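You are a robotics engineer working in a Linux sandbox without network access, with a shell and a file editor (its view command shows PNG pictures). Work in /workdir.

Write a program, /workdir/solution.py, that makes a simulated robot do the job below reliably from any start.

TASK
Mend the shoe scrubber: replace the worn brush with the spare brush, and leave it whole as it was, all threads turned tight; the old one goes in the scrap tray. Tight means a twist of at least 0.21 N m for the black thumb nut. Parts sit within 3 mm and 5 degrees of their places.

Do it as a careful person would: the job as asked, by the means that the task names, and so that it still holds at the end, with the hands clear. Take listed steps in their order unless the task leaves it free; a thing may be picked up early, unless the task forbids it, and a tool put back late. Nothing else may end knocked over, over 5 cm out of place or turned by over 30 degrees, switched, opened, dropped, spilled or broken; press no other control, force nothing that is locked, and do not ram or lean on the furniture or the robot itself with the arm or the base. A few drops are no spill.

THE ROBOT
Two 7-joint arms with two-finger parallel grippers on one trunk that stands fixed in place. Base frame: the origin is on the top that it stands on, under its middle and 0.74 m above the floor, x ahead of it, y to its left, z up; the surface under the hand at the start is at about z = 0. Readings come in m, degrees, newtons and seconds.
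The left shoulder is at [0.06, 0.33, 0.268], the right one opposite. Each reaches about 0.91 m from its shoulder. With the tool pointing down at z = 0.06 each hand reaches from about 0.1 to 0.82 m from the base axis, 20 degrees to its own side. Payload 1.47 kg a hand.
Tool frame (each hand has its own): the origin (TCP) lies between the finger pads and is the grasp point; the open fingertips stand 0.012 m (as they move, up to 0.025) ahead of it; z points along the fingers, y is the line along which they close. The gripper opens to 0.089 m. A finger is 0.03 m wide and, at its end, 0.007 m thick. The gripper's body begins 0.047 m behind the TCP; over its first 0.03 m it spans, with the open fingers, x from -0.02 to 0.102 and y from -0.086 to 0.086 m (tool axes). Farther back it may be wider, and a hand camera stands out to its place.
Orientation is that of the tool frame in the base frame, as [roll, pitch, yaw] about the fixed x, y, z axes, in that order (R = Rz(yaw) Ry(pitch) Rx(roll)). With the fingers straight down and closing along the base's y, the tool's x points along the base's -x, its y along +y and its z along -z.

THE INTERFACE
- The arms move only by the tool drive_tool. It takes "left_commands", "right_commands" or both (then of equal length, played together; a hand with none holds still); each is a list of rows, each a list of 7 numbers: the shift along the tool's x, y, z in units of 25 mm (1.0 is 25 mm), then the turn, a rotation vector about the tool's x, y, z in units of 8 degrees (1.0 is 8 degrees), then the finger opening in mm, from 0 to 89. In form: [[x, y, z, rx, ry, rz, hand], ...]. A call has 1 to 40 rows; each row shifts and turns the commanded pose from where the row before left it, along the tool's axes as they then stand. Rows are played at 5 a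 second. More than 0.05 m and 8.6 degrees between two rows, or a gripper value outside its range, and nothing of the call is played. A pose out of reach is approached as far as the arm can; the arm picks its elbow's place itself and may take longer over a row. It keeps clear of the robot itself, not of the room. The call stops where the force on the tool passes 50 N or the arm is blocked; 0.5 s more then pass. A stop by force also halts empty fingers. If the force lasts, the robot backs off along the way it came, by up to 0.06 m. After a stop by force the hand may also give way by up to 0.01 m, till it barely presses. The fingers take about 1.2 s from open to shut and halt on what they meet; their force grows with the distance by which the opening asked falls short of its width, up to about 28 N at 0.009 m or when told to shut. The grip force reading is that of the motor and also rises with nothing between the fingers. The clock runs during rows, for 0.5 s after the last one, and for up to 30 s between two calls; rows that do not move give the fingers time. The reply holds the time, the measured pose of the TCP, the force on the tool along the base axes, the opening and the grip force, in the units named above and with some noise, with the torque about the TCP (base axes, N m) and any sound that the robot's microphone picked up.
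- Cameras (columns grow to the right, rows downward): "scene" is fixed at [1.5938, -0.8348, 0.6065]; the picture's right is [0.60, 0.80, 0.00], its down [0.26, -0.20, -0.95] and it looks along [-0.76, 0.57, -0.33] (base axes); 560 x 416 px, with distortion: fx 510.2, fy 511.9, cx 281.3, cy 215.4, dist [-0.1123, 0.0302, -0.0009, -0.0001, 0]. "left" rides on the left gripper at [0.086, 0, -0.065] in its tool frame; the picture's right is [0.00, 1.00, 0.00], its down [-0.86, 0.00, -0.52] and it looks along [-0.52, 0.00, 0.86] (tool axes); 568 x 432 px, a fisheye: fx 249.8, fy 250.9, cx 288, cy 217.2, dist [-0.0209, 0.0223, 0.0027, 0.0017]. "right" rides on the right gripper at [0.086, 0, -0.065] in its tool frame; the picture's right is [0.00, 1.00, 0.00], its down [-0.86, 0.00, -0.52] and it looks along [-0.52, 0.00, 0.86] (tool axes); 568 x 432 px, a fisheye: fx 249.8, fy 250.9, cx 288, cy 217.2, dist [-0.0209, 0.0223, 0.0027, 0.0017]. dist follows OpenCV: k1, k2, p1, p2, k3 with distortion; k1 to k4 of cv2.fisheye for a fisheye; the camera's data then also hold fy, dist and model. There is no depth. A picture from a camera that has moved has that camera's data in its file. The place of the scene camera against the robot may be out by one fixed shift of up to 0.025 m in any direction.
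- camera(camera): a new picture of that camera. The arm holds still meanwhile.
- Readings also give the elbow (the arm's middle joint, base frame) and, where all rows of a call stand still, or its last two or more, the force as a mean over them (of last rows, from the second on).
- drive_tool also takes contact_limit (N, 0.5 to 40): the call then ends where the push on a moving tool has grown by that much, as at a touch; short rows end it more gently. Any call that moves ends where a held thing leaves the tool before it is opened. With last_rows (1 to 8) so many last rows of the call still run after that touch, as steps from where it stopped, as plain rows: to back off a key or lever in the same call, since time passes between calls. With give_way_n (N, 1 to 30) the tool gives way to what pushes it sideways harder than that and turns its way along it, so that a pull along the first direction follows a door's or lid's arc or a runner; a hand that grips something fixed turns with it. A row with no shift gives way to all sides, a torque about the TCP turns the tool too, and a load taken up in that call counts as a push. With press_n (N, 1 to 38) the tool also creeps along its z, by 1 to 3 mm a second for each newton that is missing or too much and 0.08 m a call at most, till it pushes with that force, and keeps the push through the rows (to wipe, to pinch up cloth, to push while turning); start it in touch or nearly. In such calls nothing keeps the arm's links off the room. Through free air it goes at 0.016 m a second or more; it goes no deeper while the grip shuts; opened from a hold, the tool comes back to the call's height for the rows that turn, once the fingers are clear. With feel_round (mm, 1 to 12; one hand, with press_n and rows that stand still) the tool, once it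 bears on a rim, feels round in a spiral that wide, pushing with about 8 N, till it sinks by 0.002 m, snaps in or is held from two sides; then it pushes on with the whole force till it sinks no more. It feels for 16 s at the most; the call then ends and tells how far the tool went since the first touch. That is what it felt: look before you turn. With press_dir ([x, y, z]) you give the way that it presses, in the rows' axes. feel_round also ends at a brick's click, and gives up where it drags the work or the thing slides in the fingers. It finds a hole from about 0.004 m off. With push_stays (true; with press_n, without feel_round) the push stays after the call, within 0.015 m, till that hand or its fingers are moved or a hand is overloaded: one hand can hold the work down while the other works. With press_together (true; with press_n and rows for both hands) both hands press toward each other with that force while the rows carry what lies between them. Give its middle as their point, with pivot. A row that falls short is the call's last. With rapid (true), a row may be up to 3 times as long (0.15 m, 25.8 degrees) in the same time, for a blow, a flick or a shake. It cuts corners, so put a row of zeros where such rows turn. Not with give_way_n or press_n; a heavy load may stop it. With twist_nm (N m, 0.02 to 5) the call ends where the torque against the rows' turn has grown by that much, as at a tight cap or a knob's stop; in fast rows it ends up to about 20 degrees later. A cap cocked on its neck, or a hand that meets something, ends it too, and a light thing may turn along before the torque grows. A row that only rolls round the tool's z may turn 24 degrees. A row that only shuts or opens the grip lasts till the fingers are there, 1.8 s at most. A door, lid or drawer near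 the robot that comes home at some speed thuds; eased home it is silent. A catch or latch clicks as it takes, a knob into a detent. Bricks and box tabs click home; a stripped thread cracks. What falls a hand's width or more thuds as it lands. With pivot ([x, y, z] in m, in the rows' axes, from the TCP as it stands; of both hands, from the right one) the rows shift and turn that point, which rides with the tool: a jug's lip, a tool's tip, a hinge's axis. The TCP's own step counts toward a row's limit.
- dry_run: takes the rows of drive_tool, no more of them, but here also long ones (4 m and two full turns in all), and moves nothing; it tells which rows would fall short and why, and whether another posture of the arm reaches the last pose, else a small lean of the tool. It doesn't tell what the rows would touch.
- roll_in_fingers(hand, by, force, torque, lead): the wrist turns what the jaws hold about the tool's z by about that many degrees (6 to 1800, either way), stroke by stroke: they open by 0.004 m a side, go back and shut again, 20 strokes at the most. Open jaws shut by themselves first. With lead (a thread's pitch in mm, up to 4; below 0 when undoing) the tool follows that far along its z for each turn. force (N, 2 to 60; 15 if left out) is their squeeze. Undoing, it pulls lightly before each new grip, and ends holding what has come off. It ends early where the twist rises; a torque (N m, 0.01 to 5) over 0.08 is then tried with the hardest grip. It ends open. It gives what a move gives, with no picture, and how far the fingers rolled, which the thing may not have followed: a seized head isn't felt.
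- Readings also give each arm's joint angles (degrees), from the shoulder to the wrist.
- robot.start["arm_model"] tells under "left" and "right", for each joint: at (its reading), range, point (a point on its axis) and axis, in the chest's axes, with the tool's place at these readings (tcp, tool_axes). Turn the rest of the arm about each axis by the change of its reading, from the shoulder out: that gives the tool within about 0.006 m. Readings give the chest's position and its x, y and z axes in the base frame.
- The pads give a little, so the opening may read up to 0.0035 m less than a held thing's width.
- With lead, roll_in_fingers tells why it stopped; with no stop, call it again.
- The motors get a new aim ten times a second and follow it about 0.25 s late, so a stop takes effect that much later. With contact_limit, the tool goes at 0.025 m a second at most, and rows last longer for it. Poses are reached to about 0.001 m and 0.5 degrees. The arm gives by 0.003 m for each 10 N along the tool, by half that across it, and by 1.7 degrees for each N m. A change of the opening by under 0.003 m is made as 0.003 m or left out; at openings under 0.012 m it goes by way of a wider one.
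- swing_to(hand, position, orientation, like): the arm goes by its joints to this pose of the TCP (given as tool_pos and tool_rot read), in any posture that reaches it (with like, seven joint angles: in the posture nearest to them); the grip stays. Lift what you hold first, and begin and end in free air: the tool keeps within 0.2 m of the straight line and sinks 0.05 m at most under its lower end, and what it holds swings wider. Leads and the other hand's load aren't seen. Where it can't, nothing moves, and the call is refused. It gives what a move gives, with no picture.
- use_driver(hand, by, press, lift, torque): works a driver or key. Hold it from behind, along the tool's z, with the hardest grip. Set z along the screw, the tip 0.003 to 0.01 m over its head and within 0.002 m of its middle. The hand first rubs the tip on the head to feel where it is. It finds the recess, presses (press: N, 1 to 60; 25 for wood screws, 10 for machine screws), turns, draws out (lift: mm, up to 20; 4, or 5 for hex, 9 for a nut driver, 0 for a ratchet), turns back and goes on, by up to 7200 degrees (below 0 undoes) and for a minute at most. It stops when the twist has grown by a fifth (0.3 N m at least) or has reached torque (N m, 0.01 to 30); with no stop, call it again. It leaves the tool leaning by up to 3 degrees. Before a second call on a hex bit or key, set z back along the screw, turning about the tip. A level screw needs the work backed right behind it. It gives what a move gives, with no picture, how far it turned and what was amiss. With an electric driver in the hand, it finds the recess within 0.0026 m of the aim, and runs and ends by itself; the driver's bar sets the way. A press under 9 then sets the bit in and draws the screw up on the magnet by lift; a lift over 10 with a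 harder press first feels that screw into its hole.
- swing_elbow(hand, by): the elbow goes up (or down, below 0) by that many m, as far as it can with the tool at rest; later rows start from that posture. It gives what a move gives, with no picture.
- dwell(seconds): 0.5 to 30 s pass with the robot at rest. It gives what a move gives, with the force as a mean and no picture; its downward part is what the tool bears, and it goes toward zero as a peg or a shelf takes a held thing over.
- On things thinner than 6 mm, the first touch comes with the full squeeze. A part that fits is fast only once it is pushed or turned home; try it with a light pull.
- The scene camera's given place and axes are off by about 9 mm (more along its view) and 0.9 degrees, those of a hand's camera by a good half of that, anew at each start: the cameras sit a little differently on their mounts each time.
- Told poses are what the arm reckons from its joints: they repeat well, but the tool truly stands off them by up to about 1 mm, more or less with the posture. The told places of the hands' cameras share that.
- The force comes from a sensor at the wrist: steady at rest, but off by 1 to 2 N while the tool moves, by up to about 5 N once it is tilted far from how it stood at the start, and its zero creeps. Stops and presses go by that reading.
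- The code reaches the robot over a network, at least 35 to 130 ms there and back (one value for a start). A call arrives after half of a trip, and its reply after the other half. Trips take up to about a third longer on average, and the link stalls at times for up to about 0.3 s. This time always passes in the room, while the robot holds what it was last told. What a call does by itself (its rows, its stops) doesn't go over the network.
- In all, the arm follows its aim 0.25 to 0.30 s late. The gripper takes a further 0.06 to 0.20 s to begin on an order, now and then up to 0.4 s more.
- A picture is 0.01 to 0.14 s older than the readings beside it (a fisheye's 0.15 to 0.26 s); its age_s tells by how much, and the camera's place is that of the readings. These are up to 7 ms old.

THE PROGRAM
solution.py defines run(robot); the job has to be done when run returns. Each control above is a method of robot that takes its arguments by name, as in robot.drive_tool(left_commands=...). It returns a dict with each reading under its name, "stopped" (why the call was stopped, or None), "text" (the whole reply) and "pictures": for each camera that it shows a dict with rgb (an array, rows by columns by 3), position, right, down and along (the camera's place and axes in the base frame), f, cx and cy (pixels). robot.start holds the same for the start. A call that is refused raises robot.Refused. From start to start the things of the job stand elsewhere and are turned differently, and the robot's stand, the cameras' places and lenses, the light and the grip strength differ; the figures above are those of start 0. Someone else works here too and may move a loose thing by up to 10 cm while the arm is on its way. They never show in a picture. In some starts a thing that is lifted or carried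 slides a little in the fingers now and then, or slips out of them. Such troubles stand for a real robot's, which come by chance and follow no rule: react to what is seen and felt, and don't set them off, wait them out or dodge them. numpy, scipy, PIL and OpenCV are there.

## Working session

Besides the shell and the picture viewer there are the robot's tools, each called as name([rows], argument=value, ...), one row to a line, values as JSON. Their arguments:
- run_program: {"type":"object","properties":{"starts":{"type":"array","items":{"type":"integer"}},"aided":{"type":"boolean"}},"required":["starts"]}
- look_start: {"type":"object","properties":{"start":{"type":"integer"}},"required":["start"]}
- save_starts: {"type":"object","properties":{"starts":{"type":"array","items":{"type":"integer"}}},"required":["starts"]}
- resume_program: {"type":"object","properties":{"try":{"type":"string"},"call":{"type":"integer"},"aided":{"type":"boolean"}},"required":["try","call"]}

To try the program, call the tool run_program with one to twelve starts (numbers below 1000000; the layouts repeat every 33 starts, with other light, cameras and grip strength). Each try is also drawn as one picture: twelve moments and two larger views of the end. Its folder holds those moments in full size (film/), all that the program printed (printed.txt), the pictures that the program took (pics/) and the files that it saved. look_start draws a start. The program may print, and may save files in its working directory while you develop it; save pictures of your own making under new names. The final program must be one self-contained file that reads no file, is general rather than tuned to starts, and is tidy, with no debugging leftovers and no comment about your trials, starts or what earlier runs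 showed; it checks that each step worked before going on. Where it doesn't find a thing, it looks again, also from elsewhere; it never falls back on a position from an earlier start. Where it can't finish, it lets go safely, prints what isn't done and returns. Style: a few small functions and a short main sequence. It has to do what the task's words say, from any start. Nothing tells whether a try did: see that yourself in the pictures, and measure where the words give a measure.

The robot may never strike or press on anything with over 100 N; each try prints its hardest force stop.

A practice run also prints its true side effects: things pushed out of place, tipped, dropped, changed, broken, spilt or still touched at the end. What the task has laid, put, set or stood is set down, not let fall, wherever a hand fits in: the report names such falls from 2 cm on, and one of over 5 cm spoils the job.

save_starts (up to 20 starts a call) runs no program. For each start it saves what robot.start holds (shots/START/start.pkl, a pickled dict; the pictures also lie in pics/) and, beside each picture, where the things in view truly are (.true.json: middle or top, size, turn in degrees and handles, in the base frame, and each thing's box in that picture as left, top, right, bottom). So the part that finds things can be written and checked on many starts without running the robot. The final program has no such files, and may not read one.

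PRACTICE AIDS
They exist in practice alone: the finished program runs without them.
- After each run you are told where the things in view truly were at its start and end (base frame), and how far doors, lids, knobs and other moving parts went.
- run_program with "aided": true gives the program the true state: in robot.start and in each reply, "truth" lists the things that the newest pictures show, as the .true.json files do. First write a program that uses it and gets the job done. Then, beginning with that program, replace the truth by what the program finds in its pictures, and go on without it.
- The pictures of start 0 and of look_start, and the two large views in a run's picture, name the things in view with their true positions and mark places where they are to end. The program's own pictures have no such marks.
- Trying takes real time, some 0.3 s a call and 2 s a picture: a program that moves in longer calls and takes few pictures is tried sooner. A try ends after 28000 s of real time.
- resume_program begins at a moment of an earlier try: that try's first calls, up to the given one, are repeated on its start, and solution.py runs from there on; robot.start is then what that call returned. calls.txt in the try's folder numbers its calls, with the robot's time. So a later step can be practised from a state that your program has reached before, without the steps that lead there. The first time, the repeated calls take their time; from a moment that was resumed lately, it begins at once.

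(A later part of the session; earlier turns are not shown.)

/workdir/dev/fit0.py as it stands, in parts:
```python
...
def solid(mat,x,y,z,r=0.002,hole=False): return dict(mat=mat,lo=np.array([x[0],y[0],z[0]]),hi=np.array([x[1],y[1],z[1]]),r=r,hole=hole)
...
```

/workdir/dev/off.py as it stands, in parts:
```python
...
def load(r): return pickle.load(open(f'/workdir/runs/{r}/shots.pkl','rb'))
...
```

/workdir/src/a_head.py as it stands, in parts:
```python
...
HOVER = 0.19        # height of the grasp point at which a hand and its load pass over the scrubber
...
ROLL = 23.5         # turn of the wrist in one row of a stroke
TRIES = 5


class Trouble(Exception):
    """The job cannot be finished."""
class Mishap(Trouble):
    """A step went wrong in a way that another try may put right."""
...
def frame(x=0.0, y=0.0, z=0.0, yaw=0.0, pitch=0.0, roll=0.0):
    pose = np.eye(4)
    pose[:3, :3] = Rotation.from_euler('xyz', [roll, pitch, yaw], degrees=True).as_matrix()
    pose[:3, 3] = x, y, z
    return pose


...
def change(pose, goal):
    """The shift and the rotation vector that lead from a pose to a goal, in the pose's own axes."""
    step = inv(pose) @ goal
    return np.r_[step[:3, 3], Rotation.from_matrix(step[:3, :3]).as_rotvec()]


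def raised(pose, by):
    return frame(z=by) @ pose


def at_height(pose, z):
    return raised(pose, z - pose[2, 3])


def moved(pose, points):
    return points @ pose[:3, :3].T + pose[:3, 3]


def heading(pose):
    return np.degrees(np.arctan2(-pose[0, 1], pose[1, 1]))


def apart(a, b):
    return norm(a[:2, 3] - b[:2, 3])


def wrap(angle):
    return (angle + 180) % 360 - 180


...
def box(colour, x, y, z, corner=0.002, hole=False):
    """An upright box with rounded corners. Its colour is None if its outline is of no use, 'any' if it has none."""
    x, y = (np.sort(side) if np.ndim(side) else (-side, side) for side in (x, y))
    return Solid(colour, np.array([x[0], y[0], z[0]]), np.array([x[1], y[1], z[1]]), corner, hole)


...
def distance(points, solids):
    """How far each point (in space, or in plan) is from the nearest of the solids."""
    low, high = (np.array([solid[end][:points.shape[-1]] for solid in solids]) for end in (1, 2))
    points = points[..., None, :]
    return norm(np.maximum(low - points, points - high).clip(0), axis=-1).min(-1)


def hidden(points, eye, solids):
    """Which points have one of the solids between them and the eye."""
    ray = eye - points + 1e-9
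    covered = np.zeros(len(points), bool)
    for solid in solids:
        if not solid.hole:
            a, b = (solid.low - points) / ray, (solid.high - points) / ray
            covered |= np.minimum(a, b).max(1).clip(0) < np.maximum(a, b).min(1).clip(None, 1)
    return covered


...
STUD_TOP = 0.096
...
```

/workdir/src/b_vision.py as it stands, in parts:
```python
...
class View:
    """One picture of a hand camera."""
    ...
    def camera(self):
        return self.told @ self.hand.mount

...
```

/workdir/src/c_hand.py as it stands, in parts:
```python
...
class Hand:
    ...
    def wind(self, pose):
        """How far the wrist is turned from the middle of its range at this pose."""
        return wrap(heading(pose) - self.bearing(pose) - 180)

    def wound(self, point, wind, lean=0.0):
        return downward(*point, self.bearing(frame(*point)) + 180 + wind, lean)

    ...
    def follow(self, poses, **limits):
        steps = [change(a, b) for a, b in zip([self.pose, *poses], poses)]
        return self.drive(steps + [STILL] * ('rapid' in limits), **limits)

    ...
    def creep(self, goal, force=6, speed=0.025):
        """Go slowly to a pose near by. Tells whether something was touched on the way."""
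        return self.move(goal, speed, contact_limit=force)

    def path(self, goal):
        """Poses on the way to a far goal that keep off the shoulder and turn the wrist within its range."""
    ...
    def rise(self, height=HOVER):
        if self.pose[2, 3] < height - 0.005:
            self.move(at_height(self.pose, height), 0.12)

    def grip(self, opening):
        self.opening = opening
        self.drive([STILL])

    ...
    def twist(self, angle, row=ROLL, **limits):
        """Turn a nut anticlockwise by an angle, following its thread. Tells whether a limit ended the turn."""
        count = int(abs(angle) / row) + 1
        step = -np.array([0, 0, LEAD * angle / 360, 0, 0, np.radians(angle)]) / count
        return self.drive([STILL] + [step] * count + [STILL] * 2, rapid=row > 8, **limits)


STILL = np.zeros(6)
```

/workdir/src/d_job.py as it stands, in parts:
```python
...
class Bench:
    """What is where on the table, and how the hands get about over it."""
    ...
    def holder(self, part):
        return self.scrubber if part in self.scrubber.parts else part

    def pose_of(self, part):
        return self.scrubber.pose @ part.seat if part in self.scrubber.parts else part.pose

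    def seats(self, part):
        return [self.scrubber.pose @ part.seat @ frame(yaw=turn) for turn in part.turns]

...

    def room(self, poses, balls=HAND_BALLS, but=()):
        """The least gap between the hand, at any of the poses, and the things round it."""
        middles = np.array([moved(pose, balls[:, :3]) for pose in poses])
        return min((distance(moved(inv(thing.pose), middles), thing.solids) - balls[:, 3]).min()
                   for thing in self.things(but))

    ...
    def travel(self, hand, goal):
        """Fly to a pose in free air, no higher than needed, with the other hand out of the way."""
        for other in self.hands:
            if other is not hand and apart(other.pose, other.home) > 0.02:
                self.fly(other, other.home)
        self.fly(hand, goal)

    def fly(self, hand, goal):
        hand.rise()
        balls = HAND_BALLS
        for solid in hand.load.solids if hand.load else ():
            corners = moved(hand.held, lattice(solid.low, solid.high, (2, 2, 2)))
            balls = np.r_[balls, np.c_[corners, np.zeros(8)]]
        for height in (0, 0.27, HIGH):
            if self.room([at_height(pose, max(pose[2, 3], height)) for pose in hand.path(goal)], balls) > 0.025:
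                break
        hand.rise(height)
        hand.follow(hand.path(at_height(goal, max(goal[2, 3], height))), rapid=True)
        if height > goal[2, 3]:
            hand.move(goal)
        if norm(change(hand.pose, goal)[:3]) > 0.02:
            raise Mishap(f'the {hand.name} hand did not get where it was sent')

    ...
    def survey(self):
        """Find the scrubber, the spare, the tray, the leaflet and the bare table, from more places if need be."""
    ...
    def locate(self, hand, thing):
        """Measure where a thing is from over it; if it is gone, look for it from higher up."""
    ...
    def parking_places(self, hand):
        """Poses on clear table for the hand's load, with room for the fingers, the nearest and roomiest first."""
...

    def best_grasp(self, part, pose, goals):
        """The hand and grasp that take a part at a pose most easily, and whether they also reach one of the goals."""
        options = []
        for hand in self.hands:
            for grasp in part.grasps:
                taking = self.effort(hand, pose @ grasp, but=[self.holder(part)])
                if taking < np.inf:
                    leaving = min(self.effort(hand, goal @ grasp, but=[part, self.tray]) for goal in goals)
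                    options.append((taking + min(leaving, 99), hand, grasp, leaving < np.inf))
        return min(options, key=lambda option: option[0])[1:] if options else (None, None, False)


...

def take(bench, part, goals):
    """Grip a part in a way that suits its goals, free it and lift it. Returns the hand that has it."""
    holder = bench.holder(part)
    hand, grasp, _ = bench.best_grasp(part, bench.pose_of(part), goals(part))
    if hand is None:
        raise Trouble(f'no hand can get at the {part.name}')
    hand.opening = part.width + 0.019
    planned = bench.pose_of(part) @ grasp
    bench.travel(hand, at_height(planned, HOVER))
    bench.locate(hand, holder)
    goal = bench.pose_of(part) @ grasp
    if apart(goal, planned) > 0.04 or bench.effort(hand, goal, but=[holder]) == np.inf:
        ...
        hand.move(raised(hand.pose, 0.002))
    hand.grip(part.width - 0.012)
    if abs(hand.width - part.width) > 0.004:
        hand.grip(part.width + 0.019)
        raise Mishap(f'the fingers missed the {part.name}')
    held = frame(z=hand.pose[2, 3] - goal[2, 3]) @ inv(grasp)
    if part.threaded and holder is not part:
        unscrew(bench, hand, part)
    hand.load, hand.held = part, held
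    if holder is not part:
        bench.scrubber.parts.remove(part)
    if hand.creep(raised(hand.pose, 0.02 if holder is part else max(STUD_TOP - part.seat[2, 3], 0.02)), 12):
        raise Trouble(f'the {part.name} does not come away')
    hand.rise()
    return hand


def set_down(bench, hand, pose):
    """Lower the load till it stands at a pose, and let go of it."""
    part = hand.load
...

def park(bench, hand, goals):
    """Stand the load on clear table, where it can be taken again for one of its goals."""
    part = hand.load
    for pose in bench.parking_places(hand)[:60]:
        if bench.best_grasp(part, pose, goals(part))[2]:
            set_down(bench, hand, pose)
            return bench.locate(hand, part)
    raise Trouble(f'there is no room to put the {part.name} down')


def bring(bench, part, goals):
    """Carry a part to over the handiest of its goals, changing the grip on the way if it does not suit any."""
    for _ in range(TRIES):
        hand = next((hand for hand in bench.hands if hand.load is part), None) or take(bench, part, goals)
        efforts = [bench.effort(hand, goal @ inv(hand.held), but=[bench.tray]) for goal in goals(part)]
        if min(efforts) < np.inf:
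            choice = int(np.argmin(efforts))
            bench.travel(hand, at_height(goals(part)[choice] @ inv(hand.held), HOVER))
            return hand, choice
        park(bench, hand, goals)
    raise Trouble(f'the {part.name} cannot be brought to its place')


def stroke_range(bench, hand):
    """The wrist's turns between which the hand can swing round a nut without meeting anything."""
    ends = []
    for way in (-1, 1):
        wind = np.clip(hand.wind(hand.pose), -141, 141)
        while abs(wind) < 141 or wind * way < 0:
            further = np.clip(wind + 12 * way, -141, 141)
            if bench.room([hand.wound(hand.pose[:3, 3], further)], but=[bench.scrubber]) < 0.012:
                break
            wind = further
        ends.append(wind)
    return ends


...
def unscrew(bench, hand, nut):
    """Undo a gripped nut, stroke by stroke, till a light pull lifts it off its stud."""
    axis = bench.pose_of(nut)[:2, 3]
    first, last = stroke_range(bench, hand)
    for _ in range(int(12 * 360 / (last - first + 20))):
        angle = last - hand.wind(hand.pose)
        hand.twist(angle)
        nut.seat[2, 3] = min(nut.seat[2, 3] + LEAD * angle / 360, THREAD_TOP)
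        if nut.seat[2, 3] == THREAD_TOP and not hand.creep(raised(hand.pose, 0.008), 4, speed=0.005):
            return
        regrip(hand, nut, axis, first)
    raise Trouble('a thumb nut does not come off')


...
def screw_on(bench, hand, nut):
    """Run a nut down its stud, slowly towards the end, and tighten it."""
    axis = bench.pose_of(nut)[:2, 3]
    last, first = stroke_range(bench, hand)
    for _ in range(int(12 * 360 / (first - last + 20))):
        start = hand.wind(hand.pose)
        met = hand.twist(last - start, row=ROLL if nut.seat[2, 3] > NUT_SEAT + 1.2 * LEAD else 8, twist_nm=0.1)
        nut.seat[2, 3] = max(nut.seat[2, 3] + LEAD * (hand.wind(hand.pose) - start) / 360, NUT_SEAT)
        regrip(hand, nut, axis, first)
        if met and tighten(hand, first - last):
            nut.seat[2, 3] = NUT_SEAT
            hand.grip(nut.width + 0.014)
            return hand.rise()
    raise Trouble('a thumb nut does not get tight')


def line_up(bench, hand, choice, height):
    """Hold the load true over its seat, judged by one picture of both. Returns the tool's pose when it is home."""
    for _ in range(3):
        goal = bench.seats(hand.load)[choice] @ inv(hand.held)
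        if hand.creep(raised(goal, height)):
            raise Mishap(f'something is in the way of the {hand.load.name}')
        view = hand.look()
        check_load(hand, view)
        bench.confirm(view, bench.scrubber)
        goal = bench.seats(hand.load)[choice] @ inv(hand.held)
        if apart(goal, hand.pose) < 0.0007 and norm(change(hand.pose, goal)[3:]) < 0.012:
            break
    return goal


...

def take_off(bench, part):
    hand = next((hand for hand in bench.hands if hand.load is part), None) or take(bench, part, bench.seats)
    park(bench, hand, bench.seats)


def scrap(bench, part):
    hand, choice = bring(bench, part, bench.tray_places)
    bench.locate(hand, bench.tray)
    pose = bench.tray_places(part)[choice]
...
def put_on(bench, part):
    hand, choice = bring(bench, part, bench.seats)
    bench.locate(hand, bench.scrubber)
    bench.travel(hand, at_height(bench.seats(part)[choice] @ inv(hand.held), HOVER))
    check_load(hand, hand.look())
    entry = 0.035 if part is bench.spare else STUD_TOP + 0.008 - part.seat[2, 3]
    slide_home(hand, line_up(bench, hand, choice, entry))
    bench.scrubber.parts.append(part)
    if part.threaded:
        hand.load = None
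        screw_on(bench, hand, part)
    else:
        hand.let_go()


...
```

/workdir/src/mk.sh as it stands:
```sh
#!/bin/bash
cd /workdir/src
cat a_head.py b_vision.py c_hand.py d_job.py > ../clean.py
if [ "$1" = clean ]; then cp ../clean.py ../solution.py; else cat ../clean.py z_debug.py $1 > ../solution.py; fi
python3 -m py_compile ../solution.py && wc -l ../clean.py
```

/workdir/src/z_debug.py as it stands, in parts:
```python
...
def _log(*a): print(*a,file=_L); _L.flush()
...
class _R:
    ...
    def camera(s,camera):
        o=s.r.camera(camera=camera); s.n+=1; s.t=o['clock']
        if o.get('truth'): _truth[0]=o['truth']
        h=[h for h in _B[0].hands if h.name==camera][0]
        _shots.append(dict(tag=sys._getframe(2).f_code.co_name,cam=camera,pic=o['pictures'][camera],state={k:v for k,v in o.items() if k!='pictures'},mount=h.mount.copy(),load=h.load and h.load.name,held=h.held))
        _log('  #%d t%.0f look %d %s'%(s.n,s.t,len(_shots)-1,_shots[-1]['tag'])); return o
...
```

```bash
cd /workdir/src; python3 - <<'EOF'
s=open('c_hand.py').read()
s=s.replace("steps + [STILL] * ('rapid' in limits), **limits)","steps + [STILL], **limits)")
s=s.replace("\n\nSTILL = np.zeros(6)\n","")
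open('c_hand.py','w').write(s)
s=open('a_head.py').read()
s=s.replace("TRIES = 5\n","STILL = np.zeros(6)  # a row that does not move the tool\nTRIES = 5\n")
open('a_head.py','w').write(s)
s=open('d_job.py').read()
a=s.index("    def seats(self, part):"); b=s.index("    def room(self")
s=s[:a]+'''    def host(self, part):
        return self.tray if part is self.worn else self.scrubber

    def places(self, part):
        """The poses at which a part may end."""
        if part is self.worn:
            return [self.tray.pose @ frame(x, y, 0.004, turn)
                    for x in (0, -0.018, 0.018) for y in (0, -0.016, 0.016) for turn in part.turns]
        return [self.scrubber.pose @ part.seat @ frame(yaw=turn) for turn in part.turns]

    def hand_with(self, part):
        return next((hand for hand in self.hands if hand.load is part), None)

'''+s[b:]
s=s.replace('''    def best_grasp(self, part, pose, goals):
        """The hand and grasp that take a part at a pose most easily, and whether they also reach one of the goals."""''','''    def best_place(self, hand, part, grasp):
        """The effort of putting a part into the handiest of its places with this grasp, and that place's number."""
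        return min((self.effort(hand, place @ grasp, but=[part, self.host(part)]) + 0.02 * number, number)
                   for number, place in enumerate(self.places(part)))

    def best_grasp(self, part, pose):
        """The hand and grasp that take a part at a pose most easily, and whether they also reach its place."""''')
s=s.replace("leaving = min(self.effort(hand, goal @ grasp, but=[part, self.tray]) for goal in goals)","leaving = self.best_place(hand, part, grasp)[0]")
s=s.replace("def take(bench, part, goals):","def take(bench, part):").replace("suits its goals","suits its place").replace("bench.best_grasp(part, bench.pose_of(part), goals(part))","bench.best_grasp(part, bench.pose_of(part))")
s=s.replace("def park(bench, hand, goals):","def park(bench, hand):").replace("taken again for one of its goals","taken again and brought to its place").replace("bench.best_grasp(part, pose, goals(part))","bench.best_grasp(part, pose)")
a=s.index("def bring("); b=s.index("def stroke_range")
s=s[:a]+'''def bring(bench, part):
    """Carry a part to over its place, changing the grip on the way if need be. Returns the hand and the place's number."""
    for _ in range(TRIES):
        hand = bench.hand_with(part) or take(bench, part)
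        effort, choice = bench.best_place(hand, part, inv(hand.held))
        if effort == np.inf:
            park(bench, hand)
            continue
        bench.travel(hand, at_height(bench.places(part)[choice] @ inv(hand.held), HOVER))
        bench.locate(hand, bench.host(part))
        goal = bench.places(part)[choice] @ inv(hand.held)
        if apart(goal, hand.pose) < 0.02 and abs(wrap(heading(goal) - heading(hand.pose))) < 10:
            return hand, choice
    raise Trouble(f'the {part.name} cannot be brought to its place')


'''+s[b:]
s=s.replace("bench.seats(hand.load)","bench.places(hand.load)")
a=s.index("def take_off("); b=s.index("    bench.locate(hand, part)\n    if not in_tray")
s=s[:a]+'''def take_off(bench, part):
    park(bench, bench.hand_with(part) or take(bench, part))


def scrap(bench, part):
    hand, choice = bring(bench, part)
    set_down(bench, hand, bench.places(part)[choice])
'''+s[b:]
s=s.replace('''    hand, choice = bring(bench, part, bench.seats)
    bench.locate(hand, bench.scrubber)
    bench.travel(hand, at_height(bench.seats(part)[choice] @ inv(hand.held), HOVER))
''','''    hand, choice = bring(bench, part)
''')
s=s.replace("angle = last - hand.wind(hand.pose)","angle = max(last - hand.wind(hand.pose), 0)").replace("hand.twist(last - start, row","hand.twist(min(last - start, 0), row")
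s=s.replace("max(goal[2, 3], height))), rapid=True)","max(goal[2, 3], height))), rapid=not hand.load)")
s=s.replace('''    hand.load, hand.held = part, held
    if holder is not part:
        bench.scrubber.parts.remove(part)
    if hand.creep(raised(hand.pose, 0.02 if holder is part else max(STUD_TOP - part.seat[2, 3], 0.02)), 12):
        raise Trouble(f'the {part.name} does not come away')
''','''    if hand.creep(raised(hand.pose, 0.02 if holder is part else max(STUD_TOP - part.seat[2, 3], 0.02)), 12):
        hand.creep(goal)
        hand.grip(part.width + 0.019)
        raise Mishap(f'the {part.name} does not come away')
    hand.load, hand.held = part, held
    if holder is not part:
        bench.scrubber.parts.remove(part)
''')
open('d_job.py','w').write(s)
EOF
./mk.sh; cd ../dev; cat > t6.py <<'EOF'
import pickle,time,sys
exec(open('/workdir/clean.py').read())
TR=pickle.load(open('/workdir/dev/TR.pkl','rb'))
class RB: pass
for st in range(33):
    r=RB(); r.start=pickle.load(open(f'/workdir/shots/{st}/start.pkl','rb')); b=Bench(r); T=TR[st]; t0=time.time()
    def P(n,z=0): c,y,_=T[n][0]; return frame(c[0],c[1],z,y)
    b.scrubber.pose=P('shoe scrubber base'); b.tray.pose=P('scrap'); b.leaflet.pose=P('shoe scrubber leaflet'); b.spare.pose=P('spare brush',0.008)
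    b.bare=(b.grid[...,0]>0.08)&(b.grid[...,1]>-0.38)&(b.grid[...,1]<(0.42 if st in(0,8) else 0.7))&(b.grid[...,0]<0.75)
    if 'brush rest' in T: b.bare&=distance(moved(inv(P('brush rest')),b.grid)[...,:2],[box(None,.1,.035,(0,1))])>0
    out=[]
    for p in b.nuts+b.side_brushes+[b.worn,b.spare]:
        h,g,ok=b.best_grasp(p,b.pose_of(p))
        if h is None: out.append('NONE'); continue
        tool=b.pose_of(p)@g; s='%s%.1f'%(h.name[0],b.effort(h,tool,but=[b.holder(p)]))
        h.readings=dict(h.readings); h.readings[h.name+'_tool_pos']=tool[:3,3]; h.readings[h.name+'_tool_rot']=Rotation.from_matrix(tool[:3,:3]).as_euler('xyz',degrees=True)
        if p.threaded: s+=str(np.round(stroke_range(b,h)).astype(int)) if np.ptp(stroke_range(b,h))<280 else ''
        if p in b.scrubber.parts: b.scrubber.parts.remove(p)
        h.load,h.held=p,inv(g)
        if p not in (b.worn,b.spare) or not ok:
            pl=b.parking_places(h); k=next((k for k,q in enumerate(pl[:60]) if b.best_grasp(p,q)[2]),None)
            if k is None: s+='NOPARK'
            else: p.pose=pl[k]; s+='>%d(%.2f,%.2f)'%(k,*pl[k][:2,3])
        else: s+='>%.1f'%b.best_place(h,p,g)[0]
        h.load=None; out.append(s)
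    print(st,'%.0fs'%(time.time()-t0),' '.join(out), np.round(b.hands[0].white-b.hands[0].white[1],2),np.round([b.hands[0].white[1],b.hands[1].white[1]],2))
EOF
python3 t6.py
```

```text
1027 ../clean.py
0 1s r1.5>0(0.47,-0.03) r0.0>0(0.44,-0.30) r1.6>0(0.35,-0.06) r0.4>0(0.35,-0.28) r0.4>1(0.55,0.06) r0.1>0.4 [ 0.    0.   -0.04] [5.29 5.31]
1 1s r0.0>0(0.29,-0.07) l0.6>0(0.43,0.33) l0.2>0(0.18,-0.14) l0.5>0(0.23,0.55) r0.3>0.2 l0.6>0.5 [-0.  0.  0.] [5.32 5.33]
2 1s r0.1>0(0.17,0.04) l0.1>0(0.46,0.38) l0.4>0(0.22,-0.09) l0.2>0(0.57,0.49) r0.5>0.2 l0.0>0.7 [-0.02  0.    0.  ] [5.35 5.32]
3 1s l0.0>0(0.29,-0.08) r0.8>0(0.13,0.09) r0.2>0(0.20,-0.09) r0.9>0(0.55,-0.16) r0.3>0.3 l0.1>0.5 [ 0.03  0.   -0.05] [5.26 5.03]
4 1s l0.0>0(0.21,-0.16) r0.2>0(0.21,0.23) l0.3>0(0.45,0.48) r0.4>0(0.54,-0.16) r0.1>0.8 l0.8>0.3 [-0.04  0.    0.01] [5.34 5.26]
5 1s l0.1>0(0.31,-0.17) r0.0>0(0.15,0.19) r0.2>0(0.41,0.08) r0.2>0(0.26,0.23) r0.3>0.5 l0.2>0.1 [ 0.01  0.   -0.04] [5.26 5.27]
6 1s r0.0>0(0.27,-0.03) r1.2[-141   85]>0(0.19,-0.03) r0.3>0(0.28,-0.19) l1.3>0(0.19,0.56) r0.3>0.3 l0.1>1.1 [-0.03  0.   -0.02] [5.25 5.25]
7 1s l0.1>0(0.34,0.00) l0.8>0(0.42,0.47) l0.3>0(0.21,-0.05) l0.8>0(0.58,0.58) r0.7>0.1 l0.2>0.7 [-0.04  0.    0.  ] [5.31 5.24]
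8 1s r1.0>0(0.42,0.01) r0.0>0(0.40,-0.28) r1.2>0(0.25,-0.07) r0.3>0(0.29,-0.26) r3.7>7.8 r0.0>0.2 [ 0.02  0.   -0.1 ] [5.31 5.36]
9 1s l0.0>0(0.15,-0.15) l0.1>0(0.40,0.17) l0.1>0(0.24,-0.24) l0.1>0(0.52,0.43) r0.0>0.6 l0.7>0.4 [ 0.02  0.   -0.07] [5.19 5.28]
10 1s l0.0>0(0.20,-0.11) r0.4>0(0.40,0.07) l0.3>0(0.55,0.31) r0.7>0(0.36,-0.03) r0.0>0.7 l0.6>0.6 [ 0.01  0.   -0.04] [5.15 5.14]
11 1s l0.0>0(0.18,-0.15) r0.3>0(0.20,0.27) r0.1>0(0.50,-0.27) r0.4>0(0.62,-0.29) r0.1>1.2 l1.1>0.3 [-0.05  0.   -0.01] [5.04 5.34]
12 1s l0.1>0(0.20,-0.10) r0.5[-141   29]>0(0.37,0.11) r0.3>0(0.50,-0.21) r0.7>0(0.40,0.04) r0.0>0.5 l0.4>0.7 [ 0.01  0.   -0.06] [5.11 5.33]
13 1s l0.0>0(0.15,-0.17) r0.1>0(0.31,0.19) l0.1>0(0.40,-0.05) l0.3>0(0.43,0.20) r0.1>0.8 l0.1>0.4 [-0.04  0.   -0.01] [5.21 5.25]
14 1s l0.0>0(0.26,-0.16) r0.1>0(0.38,0.08) r0.3>0(0.39,-0.13) r0.2>0(0.22,0.28) r0.2>0.5 l0.1>0.2 [ 0.    0.   -0.04] [5.2  5.39]
15 1s r0.0>0(0.25,-0.09) r0.7>0(0.42,-0.04) l0.3>0(0.16,-0.17) l0.8>0(0.50,0.50) r0.1>0.6 l0.3>0.6 [-0.01  0.    0.  ] [5.29 5.34]
16 1s l0.1>0(0.17,-0.09) r0.5>0(0.40,0.03) l0.3>0(0.22,-0.19) l0.8>0(0.47,0.50) r0.0>0.4 l1.1>0.7 [ 0.08  0.   -0.1 ] [5.28 5.23]
17 1s l0.0>0(0.15,-0.17) r0.1>0(0.40,-0.05) l0.1>0(0.37,0.12) l0.2>0(0.51,0.36) r0.1>0.9 l0.4>0.4 [ 0.02  0.   -0.05] [5.42 5.29]
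18 1s l0.0>0(0.23,-0.11) r0.5>0(0.42,0.09) l0.3>0(0.15,-0.19) r0.7>0(0.42,0.03) r0.0>0.6 l0.2>0.5 [-0.02  0.   -0.04] [5.27 5.28]
19 1s l0.1>0(0.18,-0.10) r0.4[-141   44]>0(0.37,0.07) l0.4>0(0.28,-0.12) r0.8>0(0.41,0.01) r0.0>0.6 r1.2>0.0 [-0.03  0.   -0.06] [5.46 5.23]
20 1s l0.0>0(0.18,-0.16) r0.1>0(0.36,0.08) l0.4>0(0.39,-0.03) r0.4>0(0.27,0.23) r0.1>0.7 l0.3>0.4 [ 0.01  0.   -0.05] [5.21 5.23]
21 1s l0.0>0(0.22,-0.09) r0.6>0(0.14,0.04) r0.1>0(0.32,-0.13) r0.6>0(0.60,-0.24) r0.4>0.4 l0.1>0.3 [-0.01  0.   -0.01] [5.05 5.29]
22 1s l0.0>0(0.18,-0.16) r0.1>0(0.37,0.02) l0.3>0(0.27,-0.17) r0.5>0(0.37,0.10) r0.1>0.6 l0.4>0.3 [ 0.02  0.   -0.09] [5.27 5.32]
23 1s r0.0>0(0.29,-0.08) r0.6[-2 34]>0(0.39,0.11) r0.2>0(0.42,0.00) r0.7>0(0.53,-0.21) r0.1>0.3 l0.3>0.8 [ 0.04  0.   -0.1 ] [5.2  5.29]
24 1s r0.0>0(0.25,-0.08) r0.8[-141   61]>0(0.39,0.09) r0.3>0(0.40,-0.04) r1.0>0(0.54,-0.20) r0.1>0.6 l0.5>0.9 [-0.07  0.    0.02] [5.32 5.4 ]
25 1s l0.0>0(0.20,-0.19) r0.1>0(0.21,0.20) l0.3>0(0.40,-0.03) r0.4>0(0.29,0.21) r0.1>0.8 l2.1>0.2 [ 0.03  0.   -0.07] [5.18 5.19]
26 1s l0.0>0(0.24,-0.15) r0.2>0(0.39,0.07) r0.3>0(0.39,-0.16) r0.4>0(0.25,0.24) r0.1>0.3 l0.4>0.3 [ 0.02  0.   -0.05] [5.32 5.2 ]
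27 1s l0.1>0(0.33,-0.16) r0.0>0(0.15,0.19) r0.2>0(0.38,0.08) r0.2>0(0.24,0.26) r0.3>0.5 l0.7>0.1 [-0.13  0.    0.07] [5.23 5.27]
28 1s r0.0>0(0.26,-0.07) r0.8[-141   63]>0(0.41,0.13) r0.2>0(0.21,-0.14) r0.9>0(0.55,-0.22) r0.1>0.3 l0.2>0.8 [ 0.03  0.   -0.06] [5.18 5.06]
29 1s l0.1>0(0.17,-0.09) r0.5[-141   21]>0(0.36,0.07) r0.5>0(0.30,-0.15) r0.8>0(0.35,0.13) r0.0>0.4 l1.5>0.9 [ 0.02  0.   -0.06] [5.32 5.26]
30 1s l0.0>0(0.18,-0.10) r0.6>0(0.42,-0.13) l0.2>0(0.49,0.47) l0.6>0(0.30,0.59) r0.0>1.0 l0.7>0.5 [ 0.02  0.   -0.08] [5.25 5.34]
31 1s l0.1>0(0.20,-0.10) r0.5[-141   39]>0(0.38,0.11) r0.4>0(0.38,-0.11) r0.7>0(0.41,0.06) r0.0>0.4 l0.6>0.7 [-0.03  0.   -0.04] [5.21 5.19]
32 1s l0.0>0(0.41,-0.03) r0.3[-141   29]>0(0.14,-0.01) r0.1>0(0.28,-0.12) r0.3>0(0.60,-0.20) r0.5>0.4 l0.3>0.4 [ 0.01  0.   -0.06] [5.27 5.36]
```

```bash
cd /workdir/src; python3 - <<'EOF'
s=open('a_head.py').read()
a=s.index('    low, high = (np.array([solid[end]'); b=s.index('def hidden')
s=s[:a]+'''    axes = points.shape[-1]
    low, high = np.array([[solid.low[:axes], solid.high[:axes]] for solid in solids]).swapaxes(0, 1)
    corner = np.array([solid.corner for solid in solids])
    beyond = np.maximum(low - points[..., None, :], points[..., None, :] - high)
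    sideways = norm((beyond[..., :2] + corner[:, None]).clip(0), axis=-1) - corner
    return np.hypot(sideways.clip(0), beyond[..., 2:].clip(0).sum(-1)).min(-1)


'''+s[b:]
open('a_head.py','w').write(s)
EOF
cat > p9.py <<'EOF'

def _run(robot):
    b=Bench(robot); b.survey()
    for h in b.hands:
        for P in ((0.196,0.225),(0.215,0.225)):
            b.travel(h,h.wound([*P,HOVER],-141 if h.side<0 else 0))
            h.opening=0.042
            _log('==',h.name,P,b.room([h.pose]))
            h.creep(at_height(h.pose,0.135))
            for w in ((-141,-94,-47,0,47,94,141) if h.side<0 else (47,94,141,0,-47,-94,-141,0)):
                g=h.wound([*P,0.135],w)
                h.follow(h.path(g),rapid=True); _log('   wind',w,'err',np.round(change(h.pose,g)*1000,1),'room %.3f'%b.room([g],but=[b.scrubber]))
            robot.r.camera(camera='scene')
            h.rise()
EOF
./mk.sh p9.py
```

```text
1030 ../clean.py
```

run_program(starts=[23,0])

```text
start 23: the program ran to its end; ended at 8 s after 5 calls; force stops 0; side effects: none; picture: runs/011_start23/film.png
truly, at the start (base frame, m): shoe scrubber base middle [0.211, 0.118, 0.048], turned -82.0 degrees; spare brush middle [0.373, 0.415, 0.03], turned -160.0 degrees; yellow sole brush middle [0.138, 0.108, 0.023], turned -82.0 degrees; yellow sole brush middle [0.284, 0.129, 0.023], turned -82.0 degrees; green side brush middle [0.199, 0.206, 0.052], turned 98.0 degrees; green side brush middle [0.224, 0.03, 0.052], turned -82.0 degrees; black thumb nut middle [0.196, 0.225, 0.093], turned -82.0 degrees; black thumb nut middle [0.226, 0.011, 0.094], turned -82.0 degrees; worn brush middle [0.211, 0.118, 0.023], turned -82.0 degrees; scrap top [0.389, -0.218, 0.004], turned -114.0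 degrees; brush rest middle [0.381, 0.453, 0.008], turned -109.0 degrees; scrap tray middle [0.389, -0.218, 0.018], turned -114.0 degrees; shoe scrubber leaflet middle [0.626, 0.136, 0.133], turned -93.0 degrees
truly, at the end (base frame, m): shoe scrubber base middle [0.211, 0.118, 0.048], turned -82.0 degrees; spare brush middle [0.373, 0.415, 0.03], turned -160.0 degrees; yellow sole brush middle [0.138, 0.108, 0.023], turned -82.0 degrees; yellow sole brush middle [0.284, 0.129, 0.023], turned -82.0 degrees; green side brush middle [0.199, 0.206, 0.052], turned 98.0 degrees; green side brush middle [0.224, 0.03, 0.052], turned -82.0 degrees; black thumb nut middle [0.196, 0.225, 0.093], turned -82.0 degrees; black thumb nut middle [0.226, 0.011, 0.094], turned -82.0 degrees; worn brush middle [0.211, 0.118, 0.023], turned -82.0 degrees; scrap top [0.389, -0.218, 0.004], turned -114.0 degrees; brush rest middle [0.381, 0.453, 0.008], turned -109.0 degrees
y", line 682, in survey
    views += self.look_round(hand, frame(*place), HIGH + 0.03, lean=-15)
             ~~~~~~~~~~~~~~~^^^^^^^^^^^^^^^^^^^^^^^^^^^^^^^^^^^^^^^^^^^^
  File "solution.py", line 665, in look_round
    views.append(hand.look())
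                 ~~~~~~~~~^^
  File "solution.py", line 504, in look
    self.readings = self.robot.camera(camera=self.name)
                    ~~~~~~~~~~~~~~~~~^^^^^^^^^^^^^^^^^^
  File "solution.py", line 1044, in camera
    o=s.r.camera(camera=camera); s.n+=1; s.t=o['clock']
                                             ~^^^^^^^^^
KeyError: 'clock'

start 0: the program ran to its end; ended at 7 s after 4 calls; force stops 0; side effects: none; picture: runs/011_start0/film.png
truly, at the start (base frame, m): shoe scrubber base middle [0.596, -0.169, 0.048], turned 37.0 degrees; spare brush middle [0.242, 0.096, 0.027], turned -143.0 degrees; yellow sole brush middle [0.64, -0.228, 0.023], turned 37.0 degrees; yellow sole brush middle [0.551, -0.109, 0.023], turned 37.0 degrees; green side brush middle [0.524, -0.222, 0.052], turned -143.0 degrees; green side brush middle [0.667, -0.116, 0.052], turned 37.0 degrees; black thumb nut middle [0.509, -0.233, 0.093], turned 37.0 degrees; black thumb nut middle [0.682, -0.104, 0.094], turned 37.0 degrees; worn brush middle [0.596, -0.169, 0.023], turned 37.0 degrees; scrap top [0.85, 0.08, 0.004], turned 0.0 degrees; shoe scrubber leaflet middle [0.607, 0.258, 0.133], turned 0.0 degrees; brush rest middle [0.204, 0.05, 0.008], turned 7.0 degrees
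truly, at the end (base frame, m): shoe scrubber base middle [0.596, -0.169, 0.048], turned 37.0 degrees; spare brush middle [0.242, 0.096, 0.027], turned -143.0 degrees; yellow sole brush middle [0.64, -0.228, 0.023], turned 37.0 degrees; yellow sole brush middle [0.551, -0.109, 0.023], turned 37.0 degrees; green side brush middle [0.524, -0.222, 0.052], turned -143.0 degrees; green side brush middle [0.667, -0.116, 0.052], turned 37.0 degrees; black thumb nut middle [0.509, -0.233, 0.093], turned 37.0 degrees; black thumb nut middle [0.682, -0.104, 0.094], turned 37.0 degrees; worn brush middle [0.596, -0.169, 0.023], turned 37.0 degrees; scrap top [0.85, 0.08, 0.004], turned 0.0 degrees; shoe scrubber leaflet middle [0.607, 0.258, 0.133], turned 0.0 degrees
y", line 682, in survey
    views += self.look_round(hand, frame(*place), HIGH + 0.03, lean=-15)
             ~~~~~~~~~~~~~~~^^^^^^^^^^^^^^^^^^^^^^^^^^^^^^^^^^^^^^^^^^^^
  File "solution.py", line 665, in look_round
    views.append(hand.look())
                 ~~~~~~~~~^^
  File "solution.py", line 504, in look
    self.readings = self.robot.camera(camera=self.name)
                    ~~~~~~~~~~~~~~~~~^^^^^^^^^^^^^^^^^^
  File "solution.py", line 1044, in camera
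    o=s.r.camera(camera=camera); s.n+=1; s.t=o['clock']
                                             ~^^^^^^^^^
KeyError: 'clock'
```

```bash
cd /workdir/src; python3 - <<'EOF'
s=open('c_hand.py').read()
s=s.replace('''        self.readings = self.robot.camera(camera=self.name)
        return View(self, self.readings['pictures'][self.name])
''','''        return View(self, self.robot.camera(camera=self.name)['pictures'][self.name])
''')
open('c_hand.py','w').write(s)
s=open('z_debug.py').read()
s=s.replace("o=s.r.camera(camera=camera); s.n+=1; s.t=o['clock']","o=s.r.camera(camera=camera); s.n+=1").replace("state={k:v for k,v in o.items() if k!='pictures'}","state={k:v for k,v in {**h.readings,**o}.items() if k!='pictures'}")
open('z_debug.py','w').write(s)
EOF
./mk.sh p9.py
```

```text
1029 ../clean.py
```

run_program(starts=[23,0])

```text
start 23: the program ran to its end; ended at 94 s after 65 calls; force stops 0; side effects: none; picture: runs/012_start23/film.png
truly, at the start (base frame, m): shoe scrubber base middle [0.211, 0.118, 0.048], turned -82.0 degrees; spare brush middle [0.373, 0.415, 0.03], turned -160.0 degrees; yellow sole brush middle [0.138, 0.108, 0.023], turned -82.0 degrees; yellow sole brush middle [0.284, 0.129, 0.023], turned -82.0 degrees; green side brush middle [0.199, 0.206, 0.052], turned 98.0 degrees; green side brush middle [0.224, 0.03, 0.052], turned -82.0 degrees; black thumb nut middle [0.196, 0.225, 0.093], turned -82.0 degrees; black thumb nut middle [0.226, 0.011, 0.094], turned -82.0 degrees; worn brush middle [0.211, 0.118, 0.023], turned -82.0 degrees; scrap top [0.389, -0.218, 0.004], turned -114.0 degrees; brush rest middle [0.381, 0.453, 0.008], turned -109.0 degrees; scrap tray middle [0.389, -0.218, 0.018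], turned -114.0 degrees; shoe scrubber leaflet middle [0.626, 0.136, 0.133], turned -93.0 degrees
truly, at the end (base frame, m): shoe scrubber base middle [0.211, 0.118, 0.048], turned -82.0 degrees; spare brush middle [0.373, 0.415, 0.03], turned -160.0 degrees; yellow sole brush middle [0.138, 0.108, 0.023], turned -82.0 degrees; yellow sole brush middle [0.284, 0.129, 0.023], turned -82.0 degrees; green side brush middle [0.199, 0.206, 0.052], turned 98.0 degrees; green side brush middle [0.224, 0.03, 0.052], turned -82.0 degrees; black thumb nut middle [0.196, 0.225, 0.093], turned -82.0 degrees; black thumb nut middle [0.226, 0.011, 0.094], turned -82.0 degrees; worn brush middle [0.211, 0.118, 0.023], turned -82.0 degrees; scrap top [0.389, -0.218, 0.004], turned -114.0 degrees; brush rest middle [0.381, 0.453, 0.008], turned -109.0 degrees; shoe scrubber leaflet middle [0.626, 0.136, 0.133], turned -93.0 degrees

start 0: the program ran to its end; ended at 128 s after 80 calls; force stops 0; side effects: none; picture: runs/012_start0/film.png
truly, at the start (base frame, m): shoe scrubber base middle [0.596, -0.169, 0.048], turned 37.0 degrees; spare brush middle [0.242, 0.096, 0.027], turned -143.0 degrees; yellow sole brush middle [0.64, -0.228, 0.023], turned 37.0 degrees; yellow sole brush middle [0.551, -0.109, 0.023], turned 37.0 degrees; green side brush middle [0.524, -0.222, 0.052], turned -143.0 degrees; green side brush middle [0.667, -0.116, 0.052], turned 37.0 degrees; black thumb nut middle [0.509, -0.233, 0.093], turned 37.0 degrees; black thumb nut middle [0.682, -0.104, 0.094], turned 37.0 degrees; worn brush middle [0.596, -0.169, 0.023], turned 37.0 degrees; scrap top [0.85, 0.08, 0.004], turned 0.0 degrees; shoe scrubber leaflet middle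 [0.607, 0.258, 0.133], turned 0.0 degrees; brush rest middle [0.204, 0.05, 0.008], turned 7.0 degrees
truly, at the end (base frame, m): shoe scrubber base middle [0.596, -0.169, 0.048], turned 37.0 degrees; spare brush middle [0.242, 0.096, 0.027], turned -143.0 degrees; yellow sole brush middle [0.64, -0.228, 0.023], turned 37.0 degrees; yellow sole brush middle [0.551, -0.109, 0.023], turned 37.0 degrees; green side brush middle [0.524, -0.222, 0.052], turned -143.0 degrees; green side brush middle [0.667, -0.116, 0.052], turned 37.0 degrees; black thumb nut middle [0.509, -0.233, 0.093], turned 37.0 degrees; black thumb nut middle [0.682, -0.104, 0.094], turned 37.0 degrees; worn brush middle [0.596, -0.169, 0.023], turned 37.0 degrees; scrap top [0.85, 0.08, 0.004], turned 0.0 degrees; brush rest middle [0.204, 0.05, 0.008], turned 7.0 degrees; shoe scrubber leaflet middle [0.607, 0.258, 0.133], turned 0.0 degrees
```

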